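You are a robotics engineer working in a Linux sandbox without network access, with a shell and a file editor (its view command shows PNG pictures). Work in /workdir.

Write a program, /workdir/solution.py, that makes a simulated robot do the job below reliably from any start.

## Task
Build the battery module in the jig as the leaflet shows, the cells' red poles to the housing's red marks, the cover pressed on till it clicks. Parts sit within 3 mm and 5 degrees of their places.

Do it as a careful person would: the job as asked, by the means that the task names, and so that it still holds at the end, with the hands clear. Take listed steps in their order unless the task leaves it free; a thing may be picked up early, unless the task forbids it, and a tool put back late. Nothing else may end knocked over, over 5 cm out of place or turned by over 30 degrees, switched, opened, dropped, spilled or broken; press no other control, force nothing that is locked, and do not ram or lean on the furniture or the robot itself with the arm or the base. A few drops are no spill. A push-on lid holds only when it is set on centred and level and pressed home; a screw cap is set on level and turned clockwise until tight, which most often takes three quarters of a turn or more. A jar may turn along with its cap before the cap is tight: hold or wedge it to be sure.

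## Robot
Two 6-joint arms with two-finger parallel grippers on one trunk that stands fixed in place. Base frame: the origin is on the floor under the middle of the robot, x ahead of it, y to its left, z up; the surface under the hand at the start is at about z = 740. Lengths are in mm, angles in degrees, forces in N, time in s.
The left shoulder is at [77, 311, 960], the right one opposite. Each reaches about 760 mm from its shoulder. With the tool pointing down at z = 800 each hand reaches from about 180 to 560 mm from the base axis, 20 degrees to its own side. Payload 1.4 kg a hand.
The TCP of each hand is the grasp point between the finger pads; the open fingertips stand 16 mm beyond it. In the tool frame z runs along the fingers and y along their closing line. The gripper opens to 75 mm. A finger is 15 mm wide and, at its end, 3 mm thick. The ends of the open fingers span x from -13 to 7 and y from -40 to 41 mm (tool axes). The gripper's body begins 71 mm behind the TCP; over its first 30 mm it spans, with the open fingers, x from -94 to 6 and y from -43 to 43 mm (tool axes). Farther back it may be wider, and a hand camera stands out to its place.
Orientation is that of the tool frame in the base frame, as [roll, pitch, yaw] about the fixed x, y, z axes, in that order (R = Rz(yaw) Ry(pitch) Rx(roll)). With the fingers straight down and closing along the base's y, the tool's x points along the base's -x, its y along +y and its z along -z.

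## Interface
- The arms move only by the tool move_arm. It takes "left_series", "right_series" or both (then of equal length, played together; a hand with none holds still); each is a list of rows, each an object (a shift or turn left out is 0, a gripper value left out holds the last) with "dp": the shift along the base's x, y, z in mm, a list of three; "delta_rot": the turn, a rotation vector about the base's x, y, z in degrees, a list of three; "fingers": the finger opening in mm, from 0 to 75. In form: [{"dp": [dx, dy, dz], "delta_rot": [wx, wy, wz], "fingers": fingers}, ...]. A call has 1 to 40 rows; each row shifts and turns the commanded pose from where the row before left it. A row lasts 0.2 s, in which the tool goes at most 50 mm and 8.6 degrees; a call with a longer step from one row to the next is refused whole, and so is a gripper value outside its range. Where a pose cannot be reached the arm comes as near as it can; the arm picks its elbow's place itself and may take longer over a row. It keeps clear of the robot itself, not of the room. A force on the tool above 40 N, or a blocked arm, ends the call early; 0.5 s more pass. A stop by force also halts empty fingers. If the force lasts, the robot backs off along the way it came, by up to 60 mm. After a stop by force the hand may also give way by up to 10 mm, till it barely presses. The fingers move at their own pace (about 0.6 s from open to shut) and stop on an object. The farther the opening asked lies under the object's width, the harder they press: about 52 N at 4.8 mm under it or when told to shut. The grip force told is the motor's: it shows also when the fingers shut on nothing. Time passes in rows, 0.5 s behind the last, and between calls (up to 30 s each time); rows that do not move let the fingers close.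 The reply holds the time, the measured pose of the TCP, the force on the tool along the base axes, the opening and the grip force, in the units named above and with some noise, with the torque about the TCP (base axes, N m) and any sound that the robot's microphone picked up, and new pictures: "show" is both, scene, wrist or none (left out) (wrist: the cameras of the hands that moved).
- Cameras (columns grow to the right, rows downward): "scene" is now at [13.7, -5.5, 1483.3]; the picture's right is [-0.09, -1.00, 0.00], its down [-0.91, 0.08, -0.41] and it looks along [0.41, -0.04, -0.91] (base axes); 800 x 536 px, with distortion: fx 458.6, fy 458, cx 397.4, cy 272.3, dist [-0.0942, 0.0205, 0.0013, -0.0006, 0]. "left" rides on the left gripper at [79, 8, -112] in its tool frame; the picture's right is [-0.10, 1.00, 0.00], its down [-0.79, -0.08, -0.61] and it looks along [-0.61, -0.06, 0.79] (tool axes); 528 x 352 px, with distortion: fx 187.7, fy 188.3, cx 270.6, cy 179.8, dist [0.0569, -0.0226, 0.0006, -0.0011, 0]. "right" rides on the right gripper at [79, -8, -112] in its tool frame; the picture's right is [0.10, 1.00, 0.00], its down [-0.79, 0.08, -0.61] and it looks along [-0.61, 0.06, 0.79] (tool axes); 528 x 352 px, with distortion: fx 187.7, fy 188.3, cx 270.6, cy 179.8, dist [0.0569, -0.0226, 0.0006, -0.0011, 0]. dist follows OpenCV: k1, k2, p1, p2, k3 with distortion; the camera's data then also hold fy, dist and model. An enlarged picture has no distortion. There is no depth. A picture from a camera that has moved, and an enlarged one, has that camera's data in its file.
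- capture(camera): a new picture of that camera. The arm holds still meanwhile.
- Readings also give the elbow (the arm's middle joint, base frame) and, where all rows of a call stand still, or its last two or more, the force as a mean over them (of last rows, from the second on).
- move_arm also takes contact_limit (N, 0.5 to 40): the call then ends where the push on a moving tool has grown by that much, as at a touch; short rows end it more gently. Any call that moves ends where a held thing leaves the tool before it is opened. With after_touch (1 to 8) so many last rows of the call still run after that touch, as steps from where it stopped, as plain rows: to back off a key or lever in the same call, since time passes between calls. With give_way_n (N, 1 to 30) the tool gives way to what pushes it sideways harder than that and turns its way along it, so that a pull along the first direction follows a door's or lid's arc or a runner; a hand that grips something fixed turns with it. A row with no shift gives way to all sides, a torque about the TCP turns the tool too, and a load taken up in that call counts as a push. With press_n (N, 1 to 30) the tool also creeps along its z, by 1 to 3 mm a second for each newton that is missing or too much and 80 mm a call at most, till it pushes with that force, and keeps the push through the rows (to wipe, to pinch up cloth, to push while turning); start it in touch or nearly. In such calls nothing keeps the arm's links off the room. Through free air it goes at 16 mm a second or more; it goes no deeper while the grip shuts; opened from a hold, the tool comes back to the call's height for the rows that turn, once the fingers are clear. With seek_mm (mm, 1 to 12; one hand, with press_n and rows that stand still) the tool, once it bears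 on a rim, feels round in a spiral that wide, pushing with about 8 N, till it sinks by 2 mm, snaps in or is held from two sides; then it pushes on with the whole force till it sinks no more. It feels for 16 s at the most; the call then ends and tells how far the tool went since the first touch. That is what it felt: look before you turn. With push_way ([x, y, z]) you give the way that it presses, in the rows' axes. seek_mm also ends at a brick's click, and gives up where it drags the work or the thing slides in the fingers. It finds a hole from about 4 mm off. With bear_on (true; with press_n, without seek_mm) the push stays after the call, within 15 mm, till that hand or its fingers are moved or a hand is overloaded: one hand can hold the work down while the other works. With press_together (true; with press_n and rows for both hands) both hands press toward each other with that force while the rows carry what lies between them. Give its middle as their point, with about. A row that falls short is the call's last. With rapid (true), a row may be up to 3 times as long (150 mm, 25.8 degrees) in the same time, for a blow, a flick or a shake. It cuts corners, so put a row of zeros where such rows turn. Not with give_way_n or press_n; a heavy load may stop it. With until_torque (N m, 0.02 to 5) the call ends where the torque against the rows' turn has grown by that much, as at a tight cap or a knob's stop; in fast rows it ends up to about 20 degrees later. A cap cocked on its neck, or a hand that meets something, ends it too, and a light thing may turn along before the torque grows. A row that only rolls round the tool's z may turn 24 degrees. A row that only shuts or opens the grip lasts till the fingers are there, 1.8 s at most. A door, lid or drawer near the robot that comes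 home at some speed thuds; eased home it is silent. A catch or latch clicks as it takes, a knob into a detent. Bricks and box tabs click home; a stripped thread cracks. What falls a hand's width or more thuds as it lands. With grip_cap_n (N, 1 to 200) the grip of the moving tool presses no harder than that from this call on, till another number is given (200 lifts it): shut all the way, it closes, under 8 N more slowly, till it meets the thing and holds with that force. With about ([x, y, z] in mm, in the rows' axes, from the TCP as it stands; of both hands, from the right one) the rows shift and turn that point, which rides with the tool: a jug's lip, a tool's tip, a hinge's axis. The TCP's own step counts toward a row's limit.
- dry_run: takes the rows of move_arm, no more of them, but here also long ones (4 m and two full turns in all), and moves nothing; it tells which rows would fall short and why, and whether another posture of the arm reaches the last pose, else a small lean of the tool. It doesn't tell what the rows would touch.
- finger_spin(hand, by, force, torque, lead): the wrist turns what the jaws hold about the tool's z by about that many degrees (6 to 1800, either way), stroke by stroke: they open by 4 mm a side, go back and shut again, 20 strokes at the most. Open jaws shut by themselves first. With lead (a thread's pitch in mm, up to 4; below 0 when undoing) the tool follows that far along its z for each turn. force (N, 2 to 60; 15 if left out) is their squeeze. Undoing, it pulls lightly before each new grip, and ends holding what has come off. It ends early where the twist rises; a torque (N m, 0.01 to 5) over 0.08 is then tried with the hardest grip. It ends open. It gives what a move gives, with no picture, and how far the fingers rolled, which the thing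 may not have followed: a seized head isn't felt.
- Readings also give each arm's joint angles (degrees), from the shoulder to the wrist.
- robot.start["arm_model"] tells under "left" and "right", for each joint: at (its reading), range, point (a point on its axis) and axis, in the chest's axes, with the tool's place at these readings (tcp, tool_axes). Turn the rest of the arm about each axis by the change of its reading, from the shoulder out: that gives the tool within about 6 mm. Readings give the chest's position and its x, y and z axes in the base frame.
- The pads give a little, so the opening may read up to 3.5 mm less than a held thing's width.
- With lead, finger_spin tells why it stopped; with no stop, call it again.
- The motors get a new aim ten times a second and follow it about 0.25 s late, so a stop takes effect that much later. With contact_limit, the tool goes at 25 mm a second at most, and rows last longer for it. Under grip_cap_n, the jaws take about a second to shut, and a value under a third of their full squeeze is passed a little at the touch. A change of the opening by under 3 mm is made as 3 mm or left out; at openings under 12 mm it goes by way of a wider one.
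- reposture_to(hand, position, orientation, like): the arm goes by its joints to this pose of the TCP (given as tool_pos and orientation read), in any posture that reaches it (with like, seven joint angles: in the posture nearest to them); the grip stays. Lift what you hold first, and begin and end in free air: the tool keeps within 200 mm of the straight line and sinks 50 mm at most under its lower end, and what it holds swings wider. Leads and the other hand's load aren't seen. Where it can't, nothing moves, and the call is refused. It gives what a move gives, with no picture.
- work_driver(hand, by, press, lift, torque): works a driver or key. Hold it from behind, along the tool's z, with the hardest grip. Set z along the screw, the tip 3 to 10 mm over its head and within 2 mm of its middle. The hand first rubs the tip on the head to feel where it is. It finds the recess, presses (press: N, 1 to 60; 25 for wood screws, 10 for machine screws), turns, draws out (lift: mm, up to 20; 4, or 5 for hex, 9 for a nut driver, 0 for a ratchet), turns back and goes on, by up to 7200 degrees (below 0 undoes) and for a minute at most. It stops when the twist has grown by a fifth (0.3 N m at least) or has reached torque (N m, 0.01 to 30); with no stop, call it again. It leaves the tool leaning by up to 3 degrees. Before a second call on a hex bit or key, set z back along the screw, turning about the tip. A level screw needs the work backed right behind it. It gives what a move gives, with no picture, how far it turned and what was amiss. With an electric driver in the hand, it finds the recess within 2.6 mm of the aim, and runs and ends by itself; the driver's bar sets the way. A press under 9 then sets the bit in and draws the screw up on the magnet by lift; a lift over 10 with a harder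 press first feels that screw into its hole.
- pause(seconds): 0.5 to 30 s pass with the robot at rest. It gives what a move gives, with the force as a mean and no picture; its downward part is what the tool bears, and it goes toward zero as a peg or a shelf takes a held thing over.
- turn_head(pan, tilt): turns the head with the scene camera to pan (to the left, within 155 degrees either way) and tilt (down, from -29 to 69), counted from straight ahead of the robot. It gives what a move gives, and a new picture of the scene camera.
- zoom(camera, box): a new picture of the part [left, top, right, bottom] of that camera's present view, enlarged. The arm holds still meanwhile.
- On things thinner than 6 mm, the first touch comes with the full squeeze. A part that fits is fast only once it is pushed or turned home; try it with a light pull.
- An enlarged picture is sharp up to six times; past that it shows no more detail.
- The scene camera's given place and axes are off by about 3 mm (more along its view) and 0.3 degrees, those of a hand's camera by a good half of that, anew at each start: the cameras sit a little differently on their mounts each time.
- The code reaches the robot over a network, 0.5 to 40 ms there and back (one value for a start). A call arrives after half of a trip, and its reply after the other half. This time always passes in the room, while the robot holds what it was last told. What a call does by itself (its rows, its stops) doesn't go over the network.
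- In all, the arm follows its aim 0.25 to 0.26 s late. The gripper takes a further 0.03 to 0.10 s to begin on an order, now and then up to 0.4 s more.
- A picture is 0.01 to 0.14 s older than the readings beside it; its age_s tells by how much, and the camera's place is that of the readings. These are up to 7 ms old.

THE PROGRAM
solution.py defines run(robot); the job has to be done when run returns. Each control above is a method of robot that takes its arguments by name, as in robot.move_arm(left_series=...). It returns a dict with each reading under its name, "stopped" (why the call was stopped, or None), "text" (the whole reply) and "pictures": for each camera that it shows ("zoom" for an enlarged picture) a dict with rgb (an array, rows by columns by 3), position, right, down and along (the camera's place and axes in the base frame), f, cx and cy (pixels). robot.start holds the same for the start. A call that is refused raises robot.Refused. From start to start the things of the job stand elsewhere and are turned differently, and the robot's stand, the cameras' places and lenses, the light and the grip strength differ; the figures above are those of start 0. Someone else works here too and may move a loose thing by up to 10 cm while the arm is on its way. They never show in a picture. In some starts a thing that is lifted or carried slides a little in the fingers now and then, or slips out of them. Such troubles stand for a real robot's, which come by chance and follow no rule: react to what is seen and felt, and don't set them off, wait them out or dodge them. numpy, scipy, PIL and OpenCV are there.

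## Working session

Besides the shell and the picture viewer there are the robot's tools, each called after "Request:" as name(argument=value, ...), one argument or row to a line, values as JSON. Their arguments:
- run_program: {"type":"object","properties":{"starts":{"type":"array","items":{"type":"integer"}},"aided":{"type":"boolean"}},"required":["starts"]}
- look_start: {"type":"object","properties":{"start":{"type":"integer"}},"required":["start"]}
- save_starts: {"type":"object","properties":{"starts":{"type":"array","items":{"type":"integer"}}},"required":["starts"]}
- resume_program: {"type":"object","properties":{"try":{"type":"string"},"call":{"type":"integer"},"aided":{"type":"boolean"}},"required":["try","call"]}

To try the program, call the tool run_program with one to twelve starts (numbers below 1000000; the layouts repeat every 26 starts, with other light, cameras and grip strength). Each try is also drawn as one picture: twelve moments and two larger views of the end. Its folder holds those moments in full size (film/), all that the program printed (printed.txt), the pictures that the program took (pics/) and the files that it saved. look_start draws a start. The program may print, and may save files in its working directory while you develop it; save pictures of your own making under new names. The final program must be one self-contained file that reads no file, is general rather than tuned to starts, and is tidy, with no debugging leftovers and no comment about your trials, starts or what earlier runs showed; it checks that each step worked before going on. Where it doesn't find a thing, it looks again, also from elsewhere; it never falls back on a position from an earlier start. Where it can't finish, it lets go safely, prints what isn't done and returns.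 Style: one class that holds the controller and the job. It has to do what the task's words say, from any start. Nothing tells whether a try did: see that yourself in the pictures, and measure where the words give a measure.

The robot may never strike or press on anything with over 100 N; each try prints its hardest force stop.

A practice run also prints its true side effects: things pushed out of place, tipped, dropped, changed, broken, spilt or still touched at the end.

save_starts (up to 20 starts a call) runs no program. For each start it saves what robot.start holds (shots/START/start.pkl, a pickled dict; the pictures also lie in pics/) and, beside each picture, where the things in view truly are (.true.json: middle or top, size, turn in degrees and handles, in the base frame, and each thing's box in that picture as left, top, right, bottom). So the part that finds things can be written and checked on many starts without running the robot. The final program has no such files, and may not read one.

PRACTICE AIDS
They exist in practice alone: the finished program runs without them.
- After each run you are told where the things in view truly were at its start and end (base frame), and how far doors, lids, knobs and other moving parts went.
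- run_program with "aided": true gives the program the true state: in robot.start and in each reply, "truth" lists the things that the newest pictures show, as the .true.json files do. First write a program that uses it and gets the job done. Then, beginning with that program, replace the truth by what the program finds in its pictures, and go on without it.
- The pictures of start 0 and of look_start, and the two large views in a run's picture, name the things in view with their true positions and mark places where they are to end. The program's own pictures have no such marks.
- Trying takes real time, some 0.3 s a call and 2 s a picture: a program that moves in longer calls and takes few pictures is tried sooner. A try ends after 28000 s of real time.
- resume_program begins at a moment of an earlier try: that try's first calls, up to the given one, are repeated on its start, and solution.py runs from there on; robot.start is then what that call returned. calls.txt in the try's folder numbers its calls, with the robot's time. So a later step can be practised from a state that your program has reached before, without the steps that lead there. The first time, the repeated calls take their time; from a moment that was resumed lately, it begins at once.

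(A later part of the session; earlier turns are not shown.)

Request:
run_program(
  starts=[78,79,80,81,82,83,84,85,86,87,88,89],
  aided=true,
)

```text
start 78: the program ran to its end; ended at 1793 s after 1494 calls; force stops 0; side effects: none; picture: runs/041_start78/film.png
truly, at the start (base frame, mm): prismatic cell middle [519.0, 278.0, 783.0], turned -116.0 degrees; prismatic cell middle [395.0, 202.0, 783.0], turned -117.0 degrees; prismatic cell middle [371.0, 62.0, 783.0], turned -69.0 degrees; prismatic cell middle [461.0, 120.0, 783.0], turned -109.0 degrees; cell separator middle [620.0, 231.0, 777.0], turned -90.0 degrees; cell separator middle [620.0, 184.0, 777.0], turned -90.0 degrees; cell separator middle [620.0, 139.0, 777.0], turned -90.0 degrees; pole frame middle [630.0, -196.0, 746.0], turned -92.0 degrees; sense board middle [529.0, -245.0, 762.0], turned -90.0 degrees; bus bar middle [490.0, -237.0, 757.0], turned -91.0 degrees; bus bar middle [479.0, -295.0, 757.0], turned -90.0 degrees; bus bar middle [482.0, -361.0, 757.0], turned -93.0 degrees; red terminal pillar middle [529.0, -330.0, 764.0], turned -90.0 degrees; black terminal pillar middle [529.0, -380.0, 764.0], turned -90.0 degrees; vented cover middle [693.0, -406.0, 777.0], turned -74.0 degrees
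truly, at the end (base frame, mm): prismatic cell middle [516.0, -36.0, 795.0], turned 90.0 degrees; prismatic cell middle [516.0, -90.0, 795.0], turned 90.0 degrees; prismatic cell middle [516.0, -63.0, 795.0], turned -90.0 degrees; prismatic cell middle [516.0, -9.0, 795.0], turned -89.0 degrees; cell separator middle [620.0, 231.0, 777.0], turned -90.0 degrees; cell separator middle [620.0, 184.0, 777.0], turned -90.0 degrees; cell separator middle [620.0, 139.0, 777.0], turned -90.0 degrees; pole frame middle [630.0, -196.0, 746.0], turned -92.0 degrees; sense board middle [529.0, -245.0, 762.0], turned -90.0 degrees; bus bar middle [490.0, -237.0, 757.0], turned -91.0 degrees; bus bar middle [479.0, -295.0, 757.0], turned -90.0 degrees; bus bar middle [482.0, -361.0, 757.0], turned -93.0 degrees; red terminal pillar middle [529.0, -330.0, 764.0], turned -90.0 degrees; black terminal pillar middle [529.0, -380.0, 764.0], turned -90.0 degrees; vented cover middle [693.0, -406.0, 777.0], turned -74.0 degrees
cell 1: the cell slipped out of the fingers
cell 1: the cell slipped out of the fingers
cell 3: the cell slipped out of the fingers
cell 3: a cell is no longer where it was seen
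cell 3: the fingers don't get round the cell
cell 3: a cell is no longer where it was seen
cell 3: a cell is no longer where it was seen

start 79: the program ran to its end; ended at 1248 s after 1095 calls; force stops 0; side effects: none; picture: runs/041_start79/film.png
truly, at the start (base frame, mm): prismatic cell middle [392.0, 166.0, 783.0], turned -67.0 degrees; prismatic cell middle [470.0, 215.0, 783.0], turned -82.0 degrees; prismatic cell middle [501.0, 146.0, 783.0], turned -83.0 degrees; prismatic cell middle [390.0, 14.0, 783.0], turned -122.0 degrees; cell separator middle [620.0, 231.0, 777.0], turned -90.0 degrees; cell separator middle [620.0, 184.0, 777.0], turned -90.0 degrees; cell separator middle [620.0, 139.0, 777.0], turned -90.0 degrees; pole frame middle [625.0, -158.0, 746.0], turned -93.0 degrees; sense board middle [529.0, -245.0, 762.0], turned -90.0 degrees; bus bar middle [495.0, -229.0, 757.0], turned -98.0 degrees; bus bar middle [479.0, -295.0, 757.0], turned -90.0 degrees; bus bar middle [489.0, -361.0, 757.0], turned -109.0 degrees; red terminal pillar middle [529.0, -330.0, 764.0], turned -90.0 degrees; black terminal pillar middle [529.0, -380.0, 764.0], turned -90.0 degrees; vented cover middle [753.0, -309.0, 777.0], turned -65.0 degrees
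truly, at the end (base frame, mm): prismatic cell middle [515.0, -91.0, 795.0], turned 90.0 degrees; prismatic cell middle [515.0, -37.0, 795.0], turned 90.0 degrees; prismatic cell middle [560.0, 165.0, 758.0], turned 143.0 degrees; prismatic cell middle [515.0, -10.0, 795.0], turned -90.0 degrees; cell separator middle [620.0, 231.0, 777.0], turned -90.0 degrees; cell separator middle [620.0, 184.0, 777.0], turned -90.0 degrees; cell separator middle [728.0, 120.0, 742.0], turned 164.0 degrees; pole frame middle [625.0, -158.0, 746.0], turned -93.0 degrees; sense board middle [529.0, -245.0, 762.0], turned -90.0 degrees; bus bar middle [495.0, -229.0, 757.0], turned -98.0 degrees; bus bar middle [479.0, -295.0, 757.0], turned -90.0 degrees; bus bar middle [489.0, -361.0, 757.0], turned -109.0 degrees; red terminal pillar middle [529.0, -330.0, 764.0], turned -90.0 degrees; black terminal pillar middle [529.0, -380.0, 764.0], turned -90.0 degrees; vented cover middle [753.0, -309.0, 777.0], turned -65.0 degrees
cell 2: the cell slipped out of the fingers
cell 3: no cell is in sight and within reach
cell 3: no cell is in sight and within reach
cell 3: no cell is in sight and within reach
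cell 3: a cell is no longer where it was seen
cell 3: a cell is no longer where it was seen
cell 3: a cell is no longer where it was seen
Not done: cell 3, separator 1, separator 2, separator 3, frame, board, bar 1, bar 3, bar 2, red pillar, black pillar, cover

start 80: the program ran to its end; ended at 1315 s after 1290 calls; force stops 0; side effects: none; picture: runs/041_start80/film.png
truly, at the start (base frame, mm): prismatic cell middle [487.0, 331.0, 783.0], turned -64.0 degrees; prismatic cell middle [497.0, 231.0, 783.0], turned -109.0 degrees; prismatic cell middle [409.0, 177.0, 783.0], turned -66.0 degrees; prismatic cell middle [533.0, 121.0, 783.0], turned -96.0 degrees; cell separator middle [620.0, 231.0, 777.0], turned -90.0 degrees; cell separator middle [620.0, 184.0, 777.0], turned -90.0 degrees; cell separator middle [620.0, 139.0, 777.0], turned -90.0 degrees; pole frame middle [626.0, -174.0, 746.0], turned -100.0 degrees; sense board middle [529.0, -245.0, 762.0], turned -90.0 degrees; bus bar middle [487.0, -235.0, 757.0], turned -93.0 degrees; bus bar middle [481.0, -300.0, 757.0], turned -91.0 degrees; bus bar middle [493.0, -364.0, 757.0], turned -82.0 degrees; red terminal pillar middle [529.0, -330.0, 764.0], turned -90.0 degrees; black terminal pillar middle [529.0, -380.0, 764.0], turned -90.0 degrees; vented cover middle [713.0, -345.0, 777.0], turned -85.0 degrees; four-cell housing middle [515.0, -50.0, 799.0], turned -90.0 degrees
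truly, at the end (base frame, mm): prismatic cell middle [516.0, -64.0, 795.0], turned -90.0 degrees; prismatic cell middle [516.0, -91.0, 795.0], turned 90.0 degrees; prismatic cell middle [516.0, -37.0, 795.0], turned 90.0 degrees; prismatic cell middle [516.0, -10.0, 795.0], turned -90.0 degrees; cell separator middle [620.0, 231.0, 777.0], turned -90.0 degrees; cell separator middle [620.0, 184.0, 777.0], turned -90.0 degrees; cell separator middle [620.0, 139.0, 777.0], turned -90.0 degrees; pole frame middle [626.0, -174.0, 746.0], turned -100.0 degrees; sense board middle [529.0, -245.0, 762.0], turned -90.0 degrees; bus bar middle [487.0, -235.0, 757.0], turned -93.0 degrees; bus bar middle [481.0, -300.0, 757.0], turned -91.0 degrees; bus bar middle [493.0, -364.0, 757.0], turned -82.0 degrees; red terminal pillar middle [529.0, -330.0, 764.0], turned -90.0 degrees; black terminal pillar middle [529.0, -380.0, 764.0], turned -90.0 degrees; vented cover middle [713.0, -345.0, 777.0], turned -85.0 degrees
cell 1: the cell slipped out of the fingers
cell 4: the cell slipped out of the fingers
cell 4: the cell slipped out of the fingers

start 81: the program ran to its end; ended at 1293 s after 1080 calls; force stops 0; side effects: none; picture: runs/041_start81/film.png
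truly, at the start (base frame, mm): prismatic cell middle [398.0, 251.0, 783.0], turned -103.0 degrees; prismatic cell middle [515.0, 261.0, 783.0], turned -90.0 degrees; prismatic cell middle [470.0, 163.0, 783.0], turned -91.0 degrees; prismatic cell middle [524.0, 98.0, 783.0], turned -112.0 degrees; cell separator middle [620.0, 231.0, 777.0], turned -90.0 degrees; cell separator middle [620.0, 184.0, 777.0], turned -90.0 degrees; cell separator middle [620.0, 139.0, 777.0], turned -90.0 degrees; pole frame middle [640.0, -271.0, 746.0], turned -74.0 degrees; sense board middle [529.0, -245.0, 762.0], turned -90.0 degrees; bus bar middle [485.0, -223.0, 757.0], turned -95.0 degrees; bus bar middle [491.0, -297.0, 757.0], turned -80.0 degrees; bus bar middle [490.0, -358.0, 757.0], turned -99.0 degrees; red terminal pillar middle [529.0, -330.0, 764.0], turned -90.0 degrees; black terminal pillar middle [529.0, -380.0, 764.0], turned -90.0 degrees; vented cover middle [655.0, -429.0, 777.0], turned -72.0 degrees
truly, at the end (base frame, mm): prismatic cell middle [515.0, -37.0, 795.0], turned 89.0 degrees; prismatic cell middle [515.0, -90.0, 795.0], turned 90.0 degrees; prismatic cell middle [490.0, 49.0, 757.0], turned -90.0 degrees; prismatic cell middle [515.0, -10.0, 795.0], turned -90.0 degrees; cell separator middle [620.0, 231.0, 777.0], turned -90.0 degrees; cell separator middle [620.0, 184.0, 777.0], turned -90.0 degrees; cell separator middle [620.0, 139.0, 777.0], turned -90.0 degrees; pole frame middle [640.0, -271.0, 746.0], turned -74.0 degrees; sense board middle [529.0, -245.0, 762.0], turned -90.0 degrees; bus bar middle [485.0, -223.0, 757.0], turned -95.0 degrees; bus bar middle [491.0, -297.0, 757.0], turned -80.0 degrees; bus bar middle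 [490.0, -358.0, 757.0], turned -99.0 degrees; red terminal pillar middle [529.0, -330.0, 764.0], turned -90.0 degrees; black terminal pillar middle [529.0, -380.0, 764.0], turned -90.0 degrees; vented cover middle [655.0, -429.0, 777.0], turned -72.0 degrees
cell 4: the cell slipped out of the fingers
cell 4: the cell slipped out of the fingers
cell 2: the cell slipped out of the fingers
cell 3: no cell is in sight and within reach
cell 3: no cell is in sight and within reach
cell 3: no cell is in sight and within reach
cell 3: no cell is in sight and within reach
MISSING cell
cell 3: no cell is in sight and within reach
MISSING cell
cell 3: no cell is in sight and within reach
Not done: cell 3, separator 1, separator 2, separator 3, frame, board, bar 1, bar 3, bar 2, red pillar, black pillar, cover

start 82: the program ran to its end; ended at 725 s after 779 calls; force stops 0; side effects: none; picture: runs/041_start82/film.png
truly, at the start (base frame, mm): prismatic cell middle [383.0, 286.0, 783.0], turned -89.0 degrees; prismatic cell middle [483.0, 205.0, 783.0], turned -85.0 degrees; prismatic cell middle [374.0, 133.0, 783.0], turned -104.0 degrees; prismatic cell middle [504.0, 135.0, 783.0], turned -95.0 degrees; cell separator middle [620.0, 231.0, 777.0], turned -90.0 degrees; cell separator middle [620.0, 184.0, 777.0], turned -90.0 degrees; cell separator middle [620.0, 139.0, 777.0], turned -90.0 degrees; pole frame middle [665.0, -217.0, 746.0], turned -57.0 degrees; sense board middle [529.0, -245.0, 762.0], turned -90.0 degrees; bus bar middle [496.0, -221.0, 757.0], turned -84.0 degrees; bus bar middle [490.0, -296.0, 757.0], turned -93.0 degrees; bus bar middle [494.0, -359.0, 757.0], turned -101.0 degrees; red terminal pillar middle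 [529.0, -330.0, 764.0], turned -90.0 degrees; black terminal pillar middle [529.0, -380.0, 764.0], turned -90.0 degrees; vented cover middle [667.0, -377.0, 777.0], turned -78.0 degrees
truly, at the end (base frame, mm): prismatic cell middle [515.0, -91.0, 795.0], turned 90.0 degrees; prismatic cell middle [515.0, -64.0, 795.0], turned -90.0 degrees; prismatic cell middle [515.0, -9.0, 795.0], turned -90.0 degrees; prismatic cell middle [514.0, -37.0, 795.0], turned 90.0 degrees; cell separator middle [620.0, 231.0, 777.0], turned -90.0 degrees; cell separator middle [620.0, 184.0, 777.0], turned -90.0 degrees; cell separator middle [620.0, 139.0, 777.0], turned -90.0 degrees; pole frame middle [665.0, -217.0, 746.0], turned -57.0 degrees; sense board middle [529.0, -245.0, 762.0], turned -90.0 degrees; bus bar middle [496.0, -221.0, 757.0], turned -84.0 degrees; bus bar middle [490.0, -296.0, 757.0], turned -93.0 degrees; bus bar middle [494.0, -359.0, 757.0], turned -101.0 degrees; red terminal pillar middle [529.0, -330.0, 764.0], turned -90.0 degrees; black terminal pillar middle [529.0, -380.0, 764.0], turned -90.0 degrees; vented cover middle [667.0, -377.0, 777.0], turned -78.0 degrees
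cell 1: the cell slipped out of the fingers
cell 4: the cell slipped out of the fingers
cell 4: the cell slipped out of the fingers

start 83: the program ran to its end; ended at 951 s after 983 calls; force stops 0; side effects: none; picture: runs/041_start83/film.png
truly, at the start (base frame, mm): prismatic cell middle [412.0, 165.0, 783.0], turned -80.0 degrees; prismatic cell middle [456.0, 215.0, 783.0], turned -107.0 degrees; prismatic cell middle [515.0, 156.0, 783.0], turned -59.0 degrees; prismatic cell middle [413.0, 44.0, 783.0], turned -49.0 degrees; cell separator middle [620.0, 231.0, 777.0], turned -90.0 degrees; cell separator middle [620.0, 184.0, 777.0], turned -90.0 degrees; cell separator middle [620.0, 139.0, 777.0], turned -90.0 degrees; pole frame middle [617.0, -220.0, 746.0], turned -99.0 degrees; sense board middle [529.0, -245.0, 762.0], turned -90.0 degrees; bus bar middle [489.0, -222.0, 757.0], turned -92.0 degrees; bus bar middle [487.0, -281.0, 757.0], turned -92.0 degrees; bus bar middle [492.0, -364.0, 757.0], turned -89.0 degrees; red terminal pillar middle [529.0, -330.0, 764.0], turned -90.0 degrees; black terminal pillar middle [529.0, -380.0, 764.0], turned -90.0 degrees; vented cover middle [647.0, -380.0, 777.0], turned -100.0 degrees
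truly, at the end (base frame, mm): prismatic cell middle [515.0, -10.0, 795.0], turned -90.0 degrees; prismatic cell middle [516.0, -91.0, 795.0], turned 90.0 degrees; prismatic cell middle [515.0, -37.0, 795.0], turned 90.0 degrees; prismatic cell middle [515.0, -64.0, 795.0], turned -90.0 degrees; cell separator middle [620.0, 231.0, 777.0], turned -90.0 degrees; cell separator middle [620.0, 184.0, 777.0], turned -90.0 degrees; cell separator middle [620.0, 139.0, 777.0], turned -90.0 degrees; pole frame middle [617.0, -220.0, 746.0], turned -99.0 degrees; sense board middle [529.0, -245.0, 762.0], turned -90.0 degrees; bus bar middle [489.0, -222.0, 757.0], turned -92.0 degrees; bus bar middle [487.0, -281.0, 757.0], turned -92.0 degrees; bus bar middle [492.0, -364.0, 757.0], turned -89.0 degrees; red terminal pillar middle [529.0, -330.0, 764.0], turned -90.0 degrees; black terminal pillar middle [529.0, -380.0, 764.0], turned -90.0 degrees; vented cover middle [647.0, -380.0, 777.0], turned -100.0 degrees
cell 1: the cell slipped out of the fingers
cell 4: the cell slipped out of the fingers
cell 3: the cell slipped out of the fingers

start 84: the program ran to its end; ended at 471 s after 543 calls; force stops 0; side effects: none; picture: runs/041_start84/film.png
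truly, at the start (base frame, mm): prismatic cell middle [509.0, 327.0, 783.0], turned -64.0 degrees; prismatic cell middle [429.0, 252.0, 783.0], turned -129.0 degrees; prismatic cell middle [403.0, 97.0, 783.0], turned -66.0 degrees; prismatic cell middle [496.0, 102.0, 783.0], turned -101.0 degrees; cell separator middle [620.0, 231.0, 777.0], turned -90.0 degrees; cell separator middle [620.0, 184.0, 777.0], turned -90.0 degrees; cell separator middle [620.0, 139.0, 777.0], turned -90.0 degrees; pole frame middle [626.0, -255.0, 746.0], turned -100.0 degrees; sense board middle [512.0, -257.0, 755.0], turned -87.0 degrees; bus bar middle [476.0, -217.0, 757.0], turned -91.0 degrees; bus bar middle [480.0, -300.0, 757.0], turned -96.0 degrees; bus bar middle [486.0, -369.0, 757.0], turned -89.0 degrees; red terminal pillar middle [529.0, -330.0, 764.0], turned -90.0 degrees; black terminal pillar middle [529.0, -380.0, 764.0], turned -90.0 degrees; vented cover middle [733.0, -333.0, 777.0], turned -100.0 degrees; four-cell housing middle [515.0, -50.0, 799.0], turned -90.0 degrees
truly, at the end (base frame, mm): prismatic cell middle [516.0, -63.0, 795.0], turned -89.0 degrees; prismatic cell middle [515.0, -36.0, 795.0], turned 91.0 degrees; prismatic cell middle [515.0, -9.0, 795.0], turned -90.0 degrees; prismatic cell middle [516.0, -90.0, 795.0], turned 90.0 degrees; cell separator middle [620.0, 231.0, 777.0], turned -90.0 degrees; cell separator middle [620.0, 184.0, 777.0], turned -90.0 degrees; cell separator middle [620.0, 139.0, 777.0], turned -90.0 degrees; pole frame middle [626.0, -255.0, 746.0], turned -100.0 degrees; sense board middle [512.0, -257.0, 755.0], turned -87.0 degrees; bus bar middle [476.0, -217.0, 757.0], turned -91.0 degrees; bus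 bar middle [480.0, -300.0, 757.0], turned -96.0 degrees; bus bar middle [486.0, -369.0, 757.0], turned -89.0 degrees; red terminal pillar middle [529.0, -330.0, 764.0], turned -90.0 degrees; black terminal pillar middle [529.0, -380.0, 764.0], turned -90.0 degrees; vented cover middle [733.0, -333.0, 777.0], turned -100.0 degrees

start 85: the program ran to its end; ended at 1347 s after 1286 calls; force stops 0; side effects: none; picture: runs/041_start85/film.png
truly, at the start (base frame, mm): prismatic cell middle [396.0, 190.0, 783.0], turned -94.0 degrees; prismatic cell middle [483.0, 215.0, 783.0], turned -84.0 degrees; prismatic cell middle [381.0, 41.0, 783.0], turned -74.0 degrees; prismatic cell middle [504.0, 117.0, 783.0], turned -83.0 degrees; cell separator middle [620.0, 231.0, 777.0], turned -90.0 degrees; cell separator middle [620.0, 184.0, 777.0], turned -90.0 degrees; cell separator middle [620.0, 139.0, 777.0], turned -90.0 degrees; pole frame middle [637.0, -232.0, 746.0], turned -118.0 degrees; sense board middle [529.0, -245.0, 762.0], turned -90.0 degrees; bus bar middle [497.0, -221.0, 757.0], turned -87.0 degrees; bus bar middle [477.0, -304.0, 757.0], turned -89.0 degrees; bus bar middle [491.0, -367.0, 757.0], turned -89.0 degrees; red terminal pillar middle [529.0, -330.0, 764.0], turned -90.0 degrees; black terminal pillar middle [529.0, -380.0, 764.0], turned -90.0 degrees; vented cover middle [643.0, -373.0, 777.0], turned -99.0 degrees
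truly, at the end (base frame, mm): prismatic cell middle [515.0, -10.0, 795.0], turned -90.0 degrees; prismatic cell middle [514.0, -91.0, 795.0], turned 90.0 degrees; prismatic cell middle [185.0, 55.0, 751.0], turned 40.0 degrees; prismatic cell middle [515.0, -37.0, 795.0], turned 90.0 degrees; cell separator middle [620.0, 231.0, 777.0], turned -90.0 degrees; cell separator middle [620.0, 184.0, 777.0], turned -90.0 degrees; cell separator middle [639.0, 139.0, 777.0], turned -90.0 degrees; pole frame middle [637.0, -232.0, 746.0], turned -118.0 degrees; sense board middle [529.0, -245.0, 762.0], turned -90.0 degrees; bus bar middle [497.0, -221.0, 757.0], turned -87.0 degrees; bus bar middle [477.0, -304.0, 757.0], turned -89.0 degrees; bus bar middle [491.0, -367.0, 757.0], turned -89.0 degrees; red terminal pillar middle [529.0, -330.0, 764.0], turned -90.0 degrees; black terminal pillar middle [529.0, -380.0, 764.0], turned -90.0 degrees; vented cover middle [643.0, -373.0, 777.0], turned -99.0 degrees
cell 1: the cell slipped out of the fingers
MISSING cell
cell 1: the cell slipped out of the fingers
cell 1: a cell is no longer where it was seen
cell 4: a cell is no longer where it was seen
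cell 4: a cell is no longer where it was seen
MISSING cell
MISSING cell
cell 3: no cell is in sight and within reach
MISSING cell
cell 3: no cell is in sight and within reach
MISSING cell
cell 3: no cell is in sight and within reach
MISSING cell
cell 3: no cell is in sight and within reach
MISSING cell
cell 3: no cell is in sight and within reach
MISSING cell
cell 3: no cell is in sight and within reach
Not done: cell 3, separator 1, separator 2, separator 3, frame, board, bar 1, bar 3, bar 2, red pillar, black pillar, cover

start 86: the program ran to its end; ended at 2017 s after 1675 calls; force stops 0; side effects: none; picture: runs/041_start86/film.png
truly, at the start (base frame, mm): prismatic cell middle [389.0, 209.0, 783.0], turned -94.0 degrees; prismatic cell middle [393.0, 149.0, 783.0], turned -75.0 degrees; prismatic cell middle [489.0, 158.0, 783.0], turned -77.0 degrees; prismatic cell middle [384.0, 47.0, 783.0], turned -110.0 degrees; cell separator middle [620.0, 231.0, 777.0], turned -90.0 degrees; cell separator middle [620.0, 184.0, 777.0], turned -90.0 degrees; cell separator middle [620.0, 139.0, 777.0], turned -90.0 degrees; pole frame middle [625.0, -203.0, 746.0], turned -81.0 degrees; sense board middle [529.0, -245.0, 762.0], turned -90.0 degrees; bus bar middle [487.0, -238.0, 757.0], turned -81.0 degrees; bus bar middle [479.0, -295.0, 757.0], turned -90.0 degrees; bus bar middle [487.0, -356.0, 757.0], turned -88.0 degrees; red terminal pillar middle [529.0, -330.0, 764.0], turned -90.0 degrees; black terminal pillar middle [529.0, -380.0, 764.0], turned -90.0 degrees; vented cover middle [701.0, -391.0, 777.0], turned -107.0 degrees
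truly, at the end (base frame, mm): prismatic cell middle [516.0, -91.0, 795.0], turned 90.0 degrees; prismatic cell middle [515.0, -37.0, 795.0], turned 90.0 degrees; prismatic cell middle [516.0, -64.0, 795.0], turned -90.0 degrees; prismatic cell middle [516.0, -9.0, 795.0], turned -90.0 degrees; cell separator middle [620.0, 231.0, 777.0], turned -90.0 degrees; cell separator middle [620.0, 184.0, 777.0], turned -90.0 degrees; cell separator middle [743.0, 168.0, 742.0], turned -103.0 degrees; pole frame middle [625.0, -203.0, 746.0], turned -81.0 degrees; sense board middle [529.0, -245.0, 762.0], turned -90.0 degrees; bus bar middle [487.0, -238.0, 757.0], turned -81.0 degrees; bus bar middle [479.0, -295.0, 757.0], turned -90.0 degrees; bus bar middle [487.0, -356.0, 757.0], turned -88.0 degrees; red terminal pillar middle [529.0, -330.0, 764.0], turned -90.0 degrees; black terminal pillar middle [529.0, -380.0, 764.0], turned -90.0 degrees; vented cover middle [701.0, -391.0, 777.0], turned -107.0 degrees
cell 4: the cell slipped out of the fingers
cell 4: the cell slipped out of the fingers
cell 4: the cell slipped out of the fingers
MISSING cell
MISSING cell

start 87: the program ran to its end; ended at 1284 s after 1214 calls; force stops 0; side effects: wm can2 was dropped, not set down; wm can1 was dropped, not set down; wm can0 was dropped, not set down; picture: runs/041_start87/film.png
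truly, at the start (base frame, mm): prismatic cell middle [475.0, 308.0, 783.0], turned -49.0 degrees; prismatic cell middle [520.0, 244.0, 783.0], turned -70.0 degrees; prismatic cell middle [446.0, 193.0, 783.0], turned -85.0 degrees; prismatic cell middle [425.0, 99.0, 783.0], turned -112.0 degrees; cell separator middle [620.0, 231.0, 777.0], turned -90.0 degrees; cell separator middle [620.0, 184.0, 777.0], turned -90.0 degrees; cell separator middle [620.0, 139.0, 777.0], turned -90.0 degrees; pole frame middle [623.0, -193.0, 746.0], turned -53.0 degrees; sense board middle [529.0, -245.0, 762.0], turned -90.0 degrees; bus bar middle [484.0, -219.0, 757.0], turned -87.0 degrees; bus bar middle [487.0, -306.0, 757.0], turned -78.0 degrees; bus bar middle [479.0, -367.0, 757.0], turned -90.0 degrees; red terminal pillar middle [529.0, -330.0, 764.0], turned -90.0 degrees; black terminal pillar middle [529.0, -380.0, 764.0], turned -90.0 degrees; vented cover middle [630.0, -391.0, 777.0], turned -89.0 degrees; four-cell housing middle [515.0, -50.0, 799.0], turned -90.0 degrees
truly, at the end (base frame, mm): prismatic cell middle [516.0, -63.0, 795.0], turned -90.0 degrees; prismatic cell middle [516.0, -36.0, 795.0], turned 90.0 degrees; prismatic cell middle [516.0, -90.0, 795.0], turned 90.0 degrees; prismatic cell middle [516.0, -9.0, 795.0], turned -90.0 degrees; cell separator middle [620.0, 231.0, 777.0], turned -90.0 degrees; cell separator middle [620.0, 184.0, 777.0], turned -90.0 degrees; cell separator middle [620.0, 139.0, 777.0], turned -90.0 degrees; pole frame middle [623.0, -193.0, 746.0], turned -53.0 degrees; sense board middle [529.0, -245.0, 762.0], turned -90.0 degrees; bus bar middle [484.0, -219.0, 757.0], turned -87.0 degrees; bus bar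 middle [487.0, -306.0, 757.0], turned -78.0 degrees; bus bar middle [479.0, -367.0, 757.0], turned -90.0 degrees; red terminal pillar middle [529.0, -330.0, 764.0], turned -90.0 degrees; black terminal pillar middle [529.0, -380.0, 764.0], turned -90.0 degrees; vented cover middle [630.0, -391.0, 777.0], turned -89.0 degrees
cell 4: the cell slipped out of the fingers
cell 4: the cell slipped out of the fingers
cell 4: the cell slipped out of the fingers

start 88: the program ran to its end; ended at 1057 s after 1152 calls; force stops 0; side effects: none; picture: runs/041_start88/film.png
truly, at the start (base frame, mm): prismatic cell middle [408.0, 160.0, 783.0], turned -100.0 degrees; prismatic cell middle [394.0, 234.0, 783.0], turned -107.0 degrees; prismatic cell middle [484.0, 162.0, 783.0], turned -88.0 degrees; prismatic cell middle [535.0, 95.0, 783.0], turned -87.0 degrees; cell separator middle [620.0, 231.0, 777.0], turned -90.0 degrees; cell separator middle [620.0, 184.0, 777.0], turned -90.0 degrees; cell separator middle [620.0, 139.0, 777.0], turned -90.0 degrees; pole frame middle [612.0, -292.0, 746.0], turned -90.0 degrees; sense board middle [529.0, -245.0, 762.0], turned -90.0 degrees; bus bar middle [479.0, -223.0, 757.0], turned -90.0 degrees; bus bar middle [485.0, -281.0, 757.0], turned -85.0 degrees; bus bar middle [483.0, -370.0, 757.0], turned -92.0 degrees; red terminal pillar middle [529.0, -330.0, 764.0], turned -90.0 degrees; black terminal pillar middle [529.0, -380.0, 764.0], turned -90.0 degrees; vented cover middle [769.0, -327.0, 777.0], turned -92.0 degrees
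truly, at the end (base frame, mm): prismatic cell middle [515.0, -36.0, 795.0], turned 91.0 degrees; prismatic cell middle [516.0, -63.0, 795.0], turned -90.0 degrees; prismatic cell middle [516.0, -90.0, 795.0], turned 90.0 degrees; prismatic cell middle [515.0, -10.0, 795.0], turned -90.0 degrees; cell separator middle [620.0, 231.0, 777.0], turned -90.0 degrees; cell separator middle [620.0, 184.0, 777.0], turned -90.0 degrees; cell separator middle [620.0, 139.0, 777.0], turned -90.0 degrees; pole frame middle [612.0, -292.0, 746.0], turned -90.0 degrees; sense board middle [529.0, -245.0, 762.0], turned -90.0 degrees; bus bar middle [479.0, -223.0, 757.0], turned -90.0 degrees; bus bar middle [485.0, -281.0, 757.0], turned -85.0 degrees; bus bar middle [483.0, -370.0, 757.0], turned -92.0 degrees; red terminal pillar middle [529.0, -330.0, 764.0], turned -90.0 degrees; black terminal pillar middle [529.0, -380.0, 764.0], turned -90.0 degrees; vented cover middle [769.0, -327.0, 777.0], turned -92.0 degrees
cell 1: the cell slipped out of the fingers
cell 4: the cell slipped out of the fingers
cell 4: the cell slipped out of the fingers

start 89: the program ran to its end; ended at 937 s after 948 calls; force stops 0; side effects: none; picture: runs/041_start89/film.png
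truly, at the start (base frame, mm): prismatic cell middle [403.0, 246.0, 783.0], turned -121.0 degrees; prismatic cell middle [511.0, 243.0, 783.0], turned -77.0 degrees; prismatic cell middle [502.0, 155.0, 783.0], turned -108.0 degrees; prismatic cell middle [474.0, 96.0, 783.0], turned -110.0 degrees; cell separator middle [620.0, 231.0, 777.0], turned -90.0 degrees; cell separator middle [620.0, 184.0, 777.0], turned -90.0 degrees; cell separator middle [620.0, 139.0, 777.0], turned -90.0 degrees; pole frame middle [607.0, -234.0, 746.0], turned -89.0 degrees; sense board middle [529.0, -245.0, 762.0], turned -90.0 degrees; bus bar middle [487.0, -234.0, 757.0], turned -87.0 degrees; bus bar middle [486.0, -296.0, 757.0], turned -89.0 degrees; bus bar middle [489.0, -361.0, 757.0], turned -79.0 degrees; red terminal pillar middle [529.0, -330.0, 764.0], turned -90.0 degrees; black terminal pillar middle [529.0, -380.0, 764.0], turned -90.0 degrees; vented cover middle [623.0, -418.0, 777.0], turned -102.0 degrees
truly, at the end (base frame, mm): prismatic cell middle [515.0, -63.0, 795.0], turned -90.0 degrees; prismatic cell middle [515.0, -90.0, 795.0], turned 90.0 degrees; prismatic cell middle [515.0, -36.0, 795.0], turned 90.0 degrees; prismatic cell middle [516.0, -9.0, 795.0], turned -90.0 degrees; cell separator middle [620.0, 231.0, 777.0], turned -90.0 degrees; cell separator middle [620.0, 184.0, 777.0], turned -90.0 degrees; cell separator middle [620.0, 139.0, 777.0], turned -90.0 degrees; pole frame middle [607.0, -234.0, 746.0], turned -89.0 degrees; sense board middle [529.0, -245.0, 762.0], turned -90.0 degrees; bus bar middle [487.0, -234.0, 757.0], turned -87.0 degrees; bus bar middle [486.0, -296.0, 757.0], turned -89.0 degrees; bus bar middle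 [489.0, -361.0, 757.0], turned -79.0 degrees; red terminal pillar middle [529.0, -330.0, 764.0], turned -90.0 degrees; black terminal pillar middle [529.0, -380.0, 764.0], turned -90.0 degrees; vented cover middle [623.0, -418.0, 777.0], turned -102.0 degrees
cell 1: the cell slipped out of the fingers
cell 4: the cell slipped out of the fingers
cell 4: the cell slipped out of the fingers
```

```bash
cd /workdir; rm -rf runs/041_*/pics; grep -h INJECTED runs/041_start87/log.txt; for s in 79 81; do echo "--- $s"; sed -n '/== cell 3/,$p' runs/041_start$s/log.txt | grep -E "examine cell|has cell .[^5]|has cell .5[^1]|stock|choose|^cell|d14" | sed -E 's/ +/ /g' | cut -c1-170 | head -22; done
```

```text
   INJECTED 11 28 [407.1  73.  940.3]
   INJECTED 20 33 [383.7  14.2 932.7]
   INJECTED 20 40 [373.9  29.8 932.4]
--- 79
cell 3: no cell is in sight and within reach
 examine cell scene [539. 181.] cell:0.87/121 0.59 [ 532.3 201.2 751.7 -30.1 96.7 -112.1] 3.4s
 examine cell scene [559. 151.] cell:0.87/123 0.59 [ 532.2 201.2 751.8 -29.8 96.6 -111.9] 3.4s
 examine cell scene [585. 184.] cell:0.86/118 0.58 [ 532.4 201.2 751.7 -30.2 96.8 -111.8] 3.4s
 examine cell scene [559. 215.] cell:0.40/110 0.26 [571.9 143.4 766.9 -95.9 -33. 24.9] 3.5s
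 examine cell scene [514. 148.] cell:0.87/123 0.58 [ 532.3 201.2 751.8 -30. 96.6 -112.1] 3.4s
 examine cell scene [497. 179.] cell:0.61/86 0.51 [517.1 172.9 826.9 76.8 149.6 -1.1] 3.4s
 #133 stock 54 pictures
 has cell [ 532.3 201.2 751.7 -30.1 96.7 -112.1] cell:0.87/121 T[-3. 2. 0. -5. 81.]
cell 3: no cell is in sight and within reach
 examine cell scene [539. 181.] cell:0.87/121 0.47 [ 532.3 201.2 751.7 -30.1 96.7 -112.2] 3.2s
 examine cell scene [559. 151.] cell:0.87/123 0.47 [ 532.2 201.1 751.8 -29.8 96.6 -111.9] 3.4s
 examine cell scene [585. 184.] cell:0.89/119 0.47 [ 532.3 201.2 751.7 -30.2 96.7 -111.9] 3.4s
 examine cell scene [559. 215.] cell:0.25/119 0.20 [579.9 148.5 751. -85.8 -32.2 32.2] 3.3s
 examine cell scene [514. 148.] cell:0.87/123 0.47 [ 532.3 201.2 751.8 -30. 96.6 -112.1] 3.4s
 examine cell scene [497. 179.] cell:0.46/85 0.38 [ 528.4 162.9 825. -161.9 69.2 -0.3] 3.4s
 examine cell scene [541. 176.] cell:0.89/121 0.47 [ 532.3 201.2 751.7 -30.1 96.7 -112. ] 3.3s
 examine cell scene [570. 144.] cell:0.86/125 0.46 [ 532.3 201.2 751.7 -29.8 96.7 -111.8] 3.4s
 examine cell scene [594. 187.] cell:0.87/121 0.47 [ 532.3 201.2 751.7 -30.1 96.7 -112.2] 3.4s
 examine cell scene [559. 217.] cell:0.49/144 0.25 [572.4 143.9 766. -95. -33.3 25.4] 3.5s
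 examine cell scene [519. 134.] cell:0.87/120 0.47 [ 532.3 201.2 751.8 -30.1 96.7 -112.2] 3.3s
 examine cell scene [555. 168.] cell:0.86/123 0.46 [ 532.3 201.2 751.6 -30. 96.6 -112. ] 3.3s
--- 81
cell 3: no cell is in sight and within reach
 examine cell scene [476. 42.] cell:0.94/97 0.66 [444.8 43.7 756.1 63.8 71.7 57.4] 3.6s
 examine cell scene [445. 58.] cell:0.93/98 0.66 [444.7 43.8 756.2 63.9 71.7 57.4] 3.4s
 examine cell scene [512. 32.] cell:0.93/97 0.66 [445.4 43.9 754.6 -75.7 67.5 -80.6] 3.6s
 examine cell scene [445. 23.] cell:0.93/97 0.66 [444.8 43.7 756.1 63.8 71.6 57.4] 3.6s
 examine cell scene [506. 65.] cell:0.91/99 0.65 [444.6 43.8 756.1 -75.7 67.9 -80.2] 3.5s
 examine cell scene [482. 10.] cell:0.93/98 0.66 [445.1 43.9 755. -75.6 67.6 -80.6] 3.5s
 examine cell scene [474. 81.] cell:0.29/88 0.26 [ 450.8 41.1 825. 128.9 -125.6 0. ] 3.4s
 examine cell scene [475. 43.] cell:0.94/99 0.66 [444.7 43.7 756.1 63.9 71.7 57.4] 3.5s
 examine cell scene [511. 33.] cell:0.95/97 0.68 [445.6 43.8 754.5 63.4 71.6 57.4] 3.6s
 examine cell scene [445. 59.] cell:0.95/96 0.67 [444.7 43.8 756.1 63.9 71.6 57.4] 3.3s
 examine cell scene [445. 24.] cell:0.93/96 0.66 [444.8 43.7 756. 63.8 71.6 57.4] 3.5s
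 examine cell scene [505. 65.] cell:0.94/98 0.67 [444.7 43.8 756.1 63.9 71.7 57.3] 3.4s
 examine cell scene [481. 10.] cell:0.93/97 0.66 [445.4 43.9 754.6 -75.7 67.5 -80.5] 3.5s
 #167 stock 39 pictures
 has cell [445.6 43.8 754.5 63.4 71.6 57.4] cell:0.95/97 T[-2. -8. -3. -6. 89.]
cell 3: no cell is in sight and within reach
 examine cell scene [476. 42.] cell:0.94/99 0.53 [444.8 43.8 756.1 63.9 71.7 57.3] 3.5s
 examine cell scene [445. 58.] cell:0.94/98 0.53 [444.7 43.8 756.2 63.9 71.6 57.3] 3.3s
 examine cell scene [512. 32.] cell:0.93/97 0.53 [445.4 43.9 754.6 -75.7 67.5 -80.6] 3.4s
 examine cell scene [445. 23.] cell:0.93/99 0.53 [444.8 43.8 756.1 63.9 71.6 57.4] 3.5s
 examine cell scene [506. 65.] cell:0.90/99 0.51 [444.5 43.9 756.2 -75.7 67.9 -80.3] 3.4s
```

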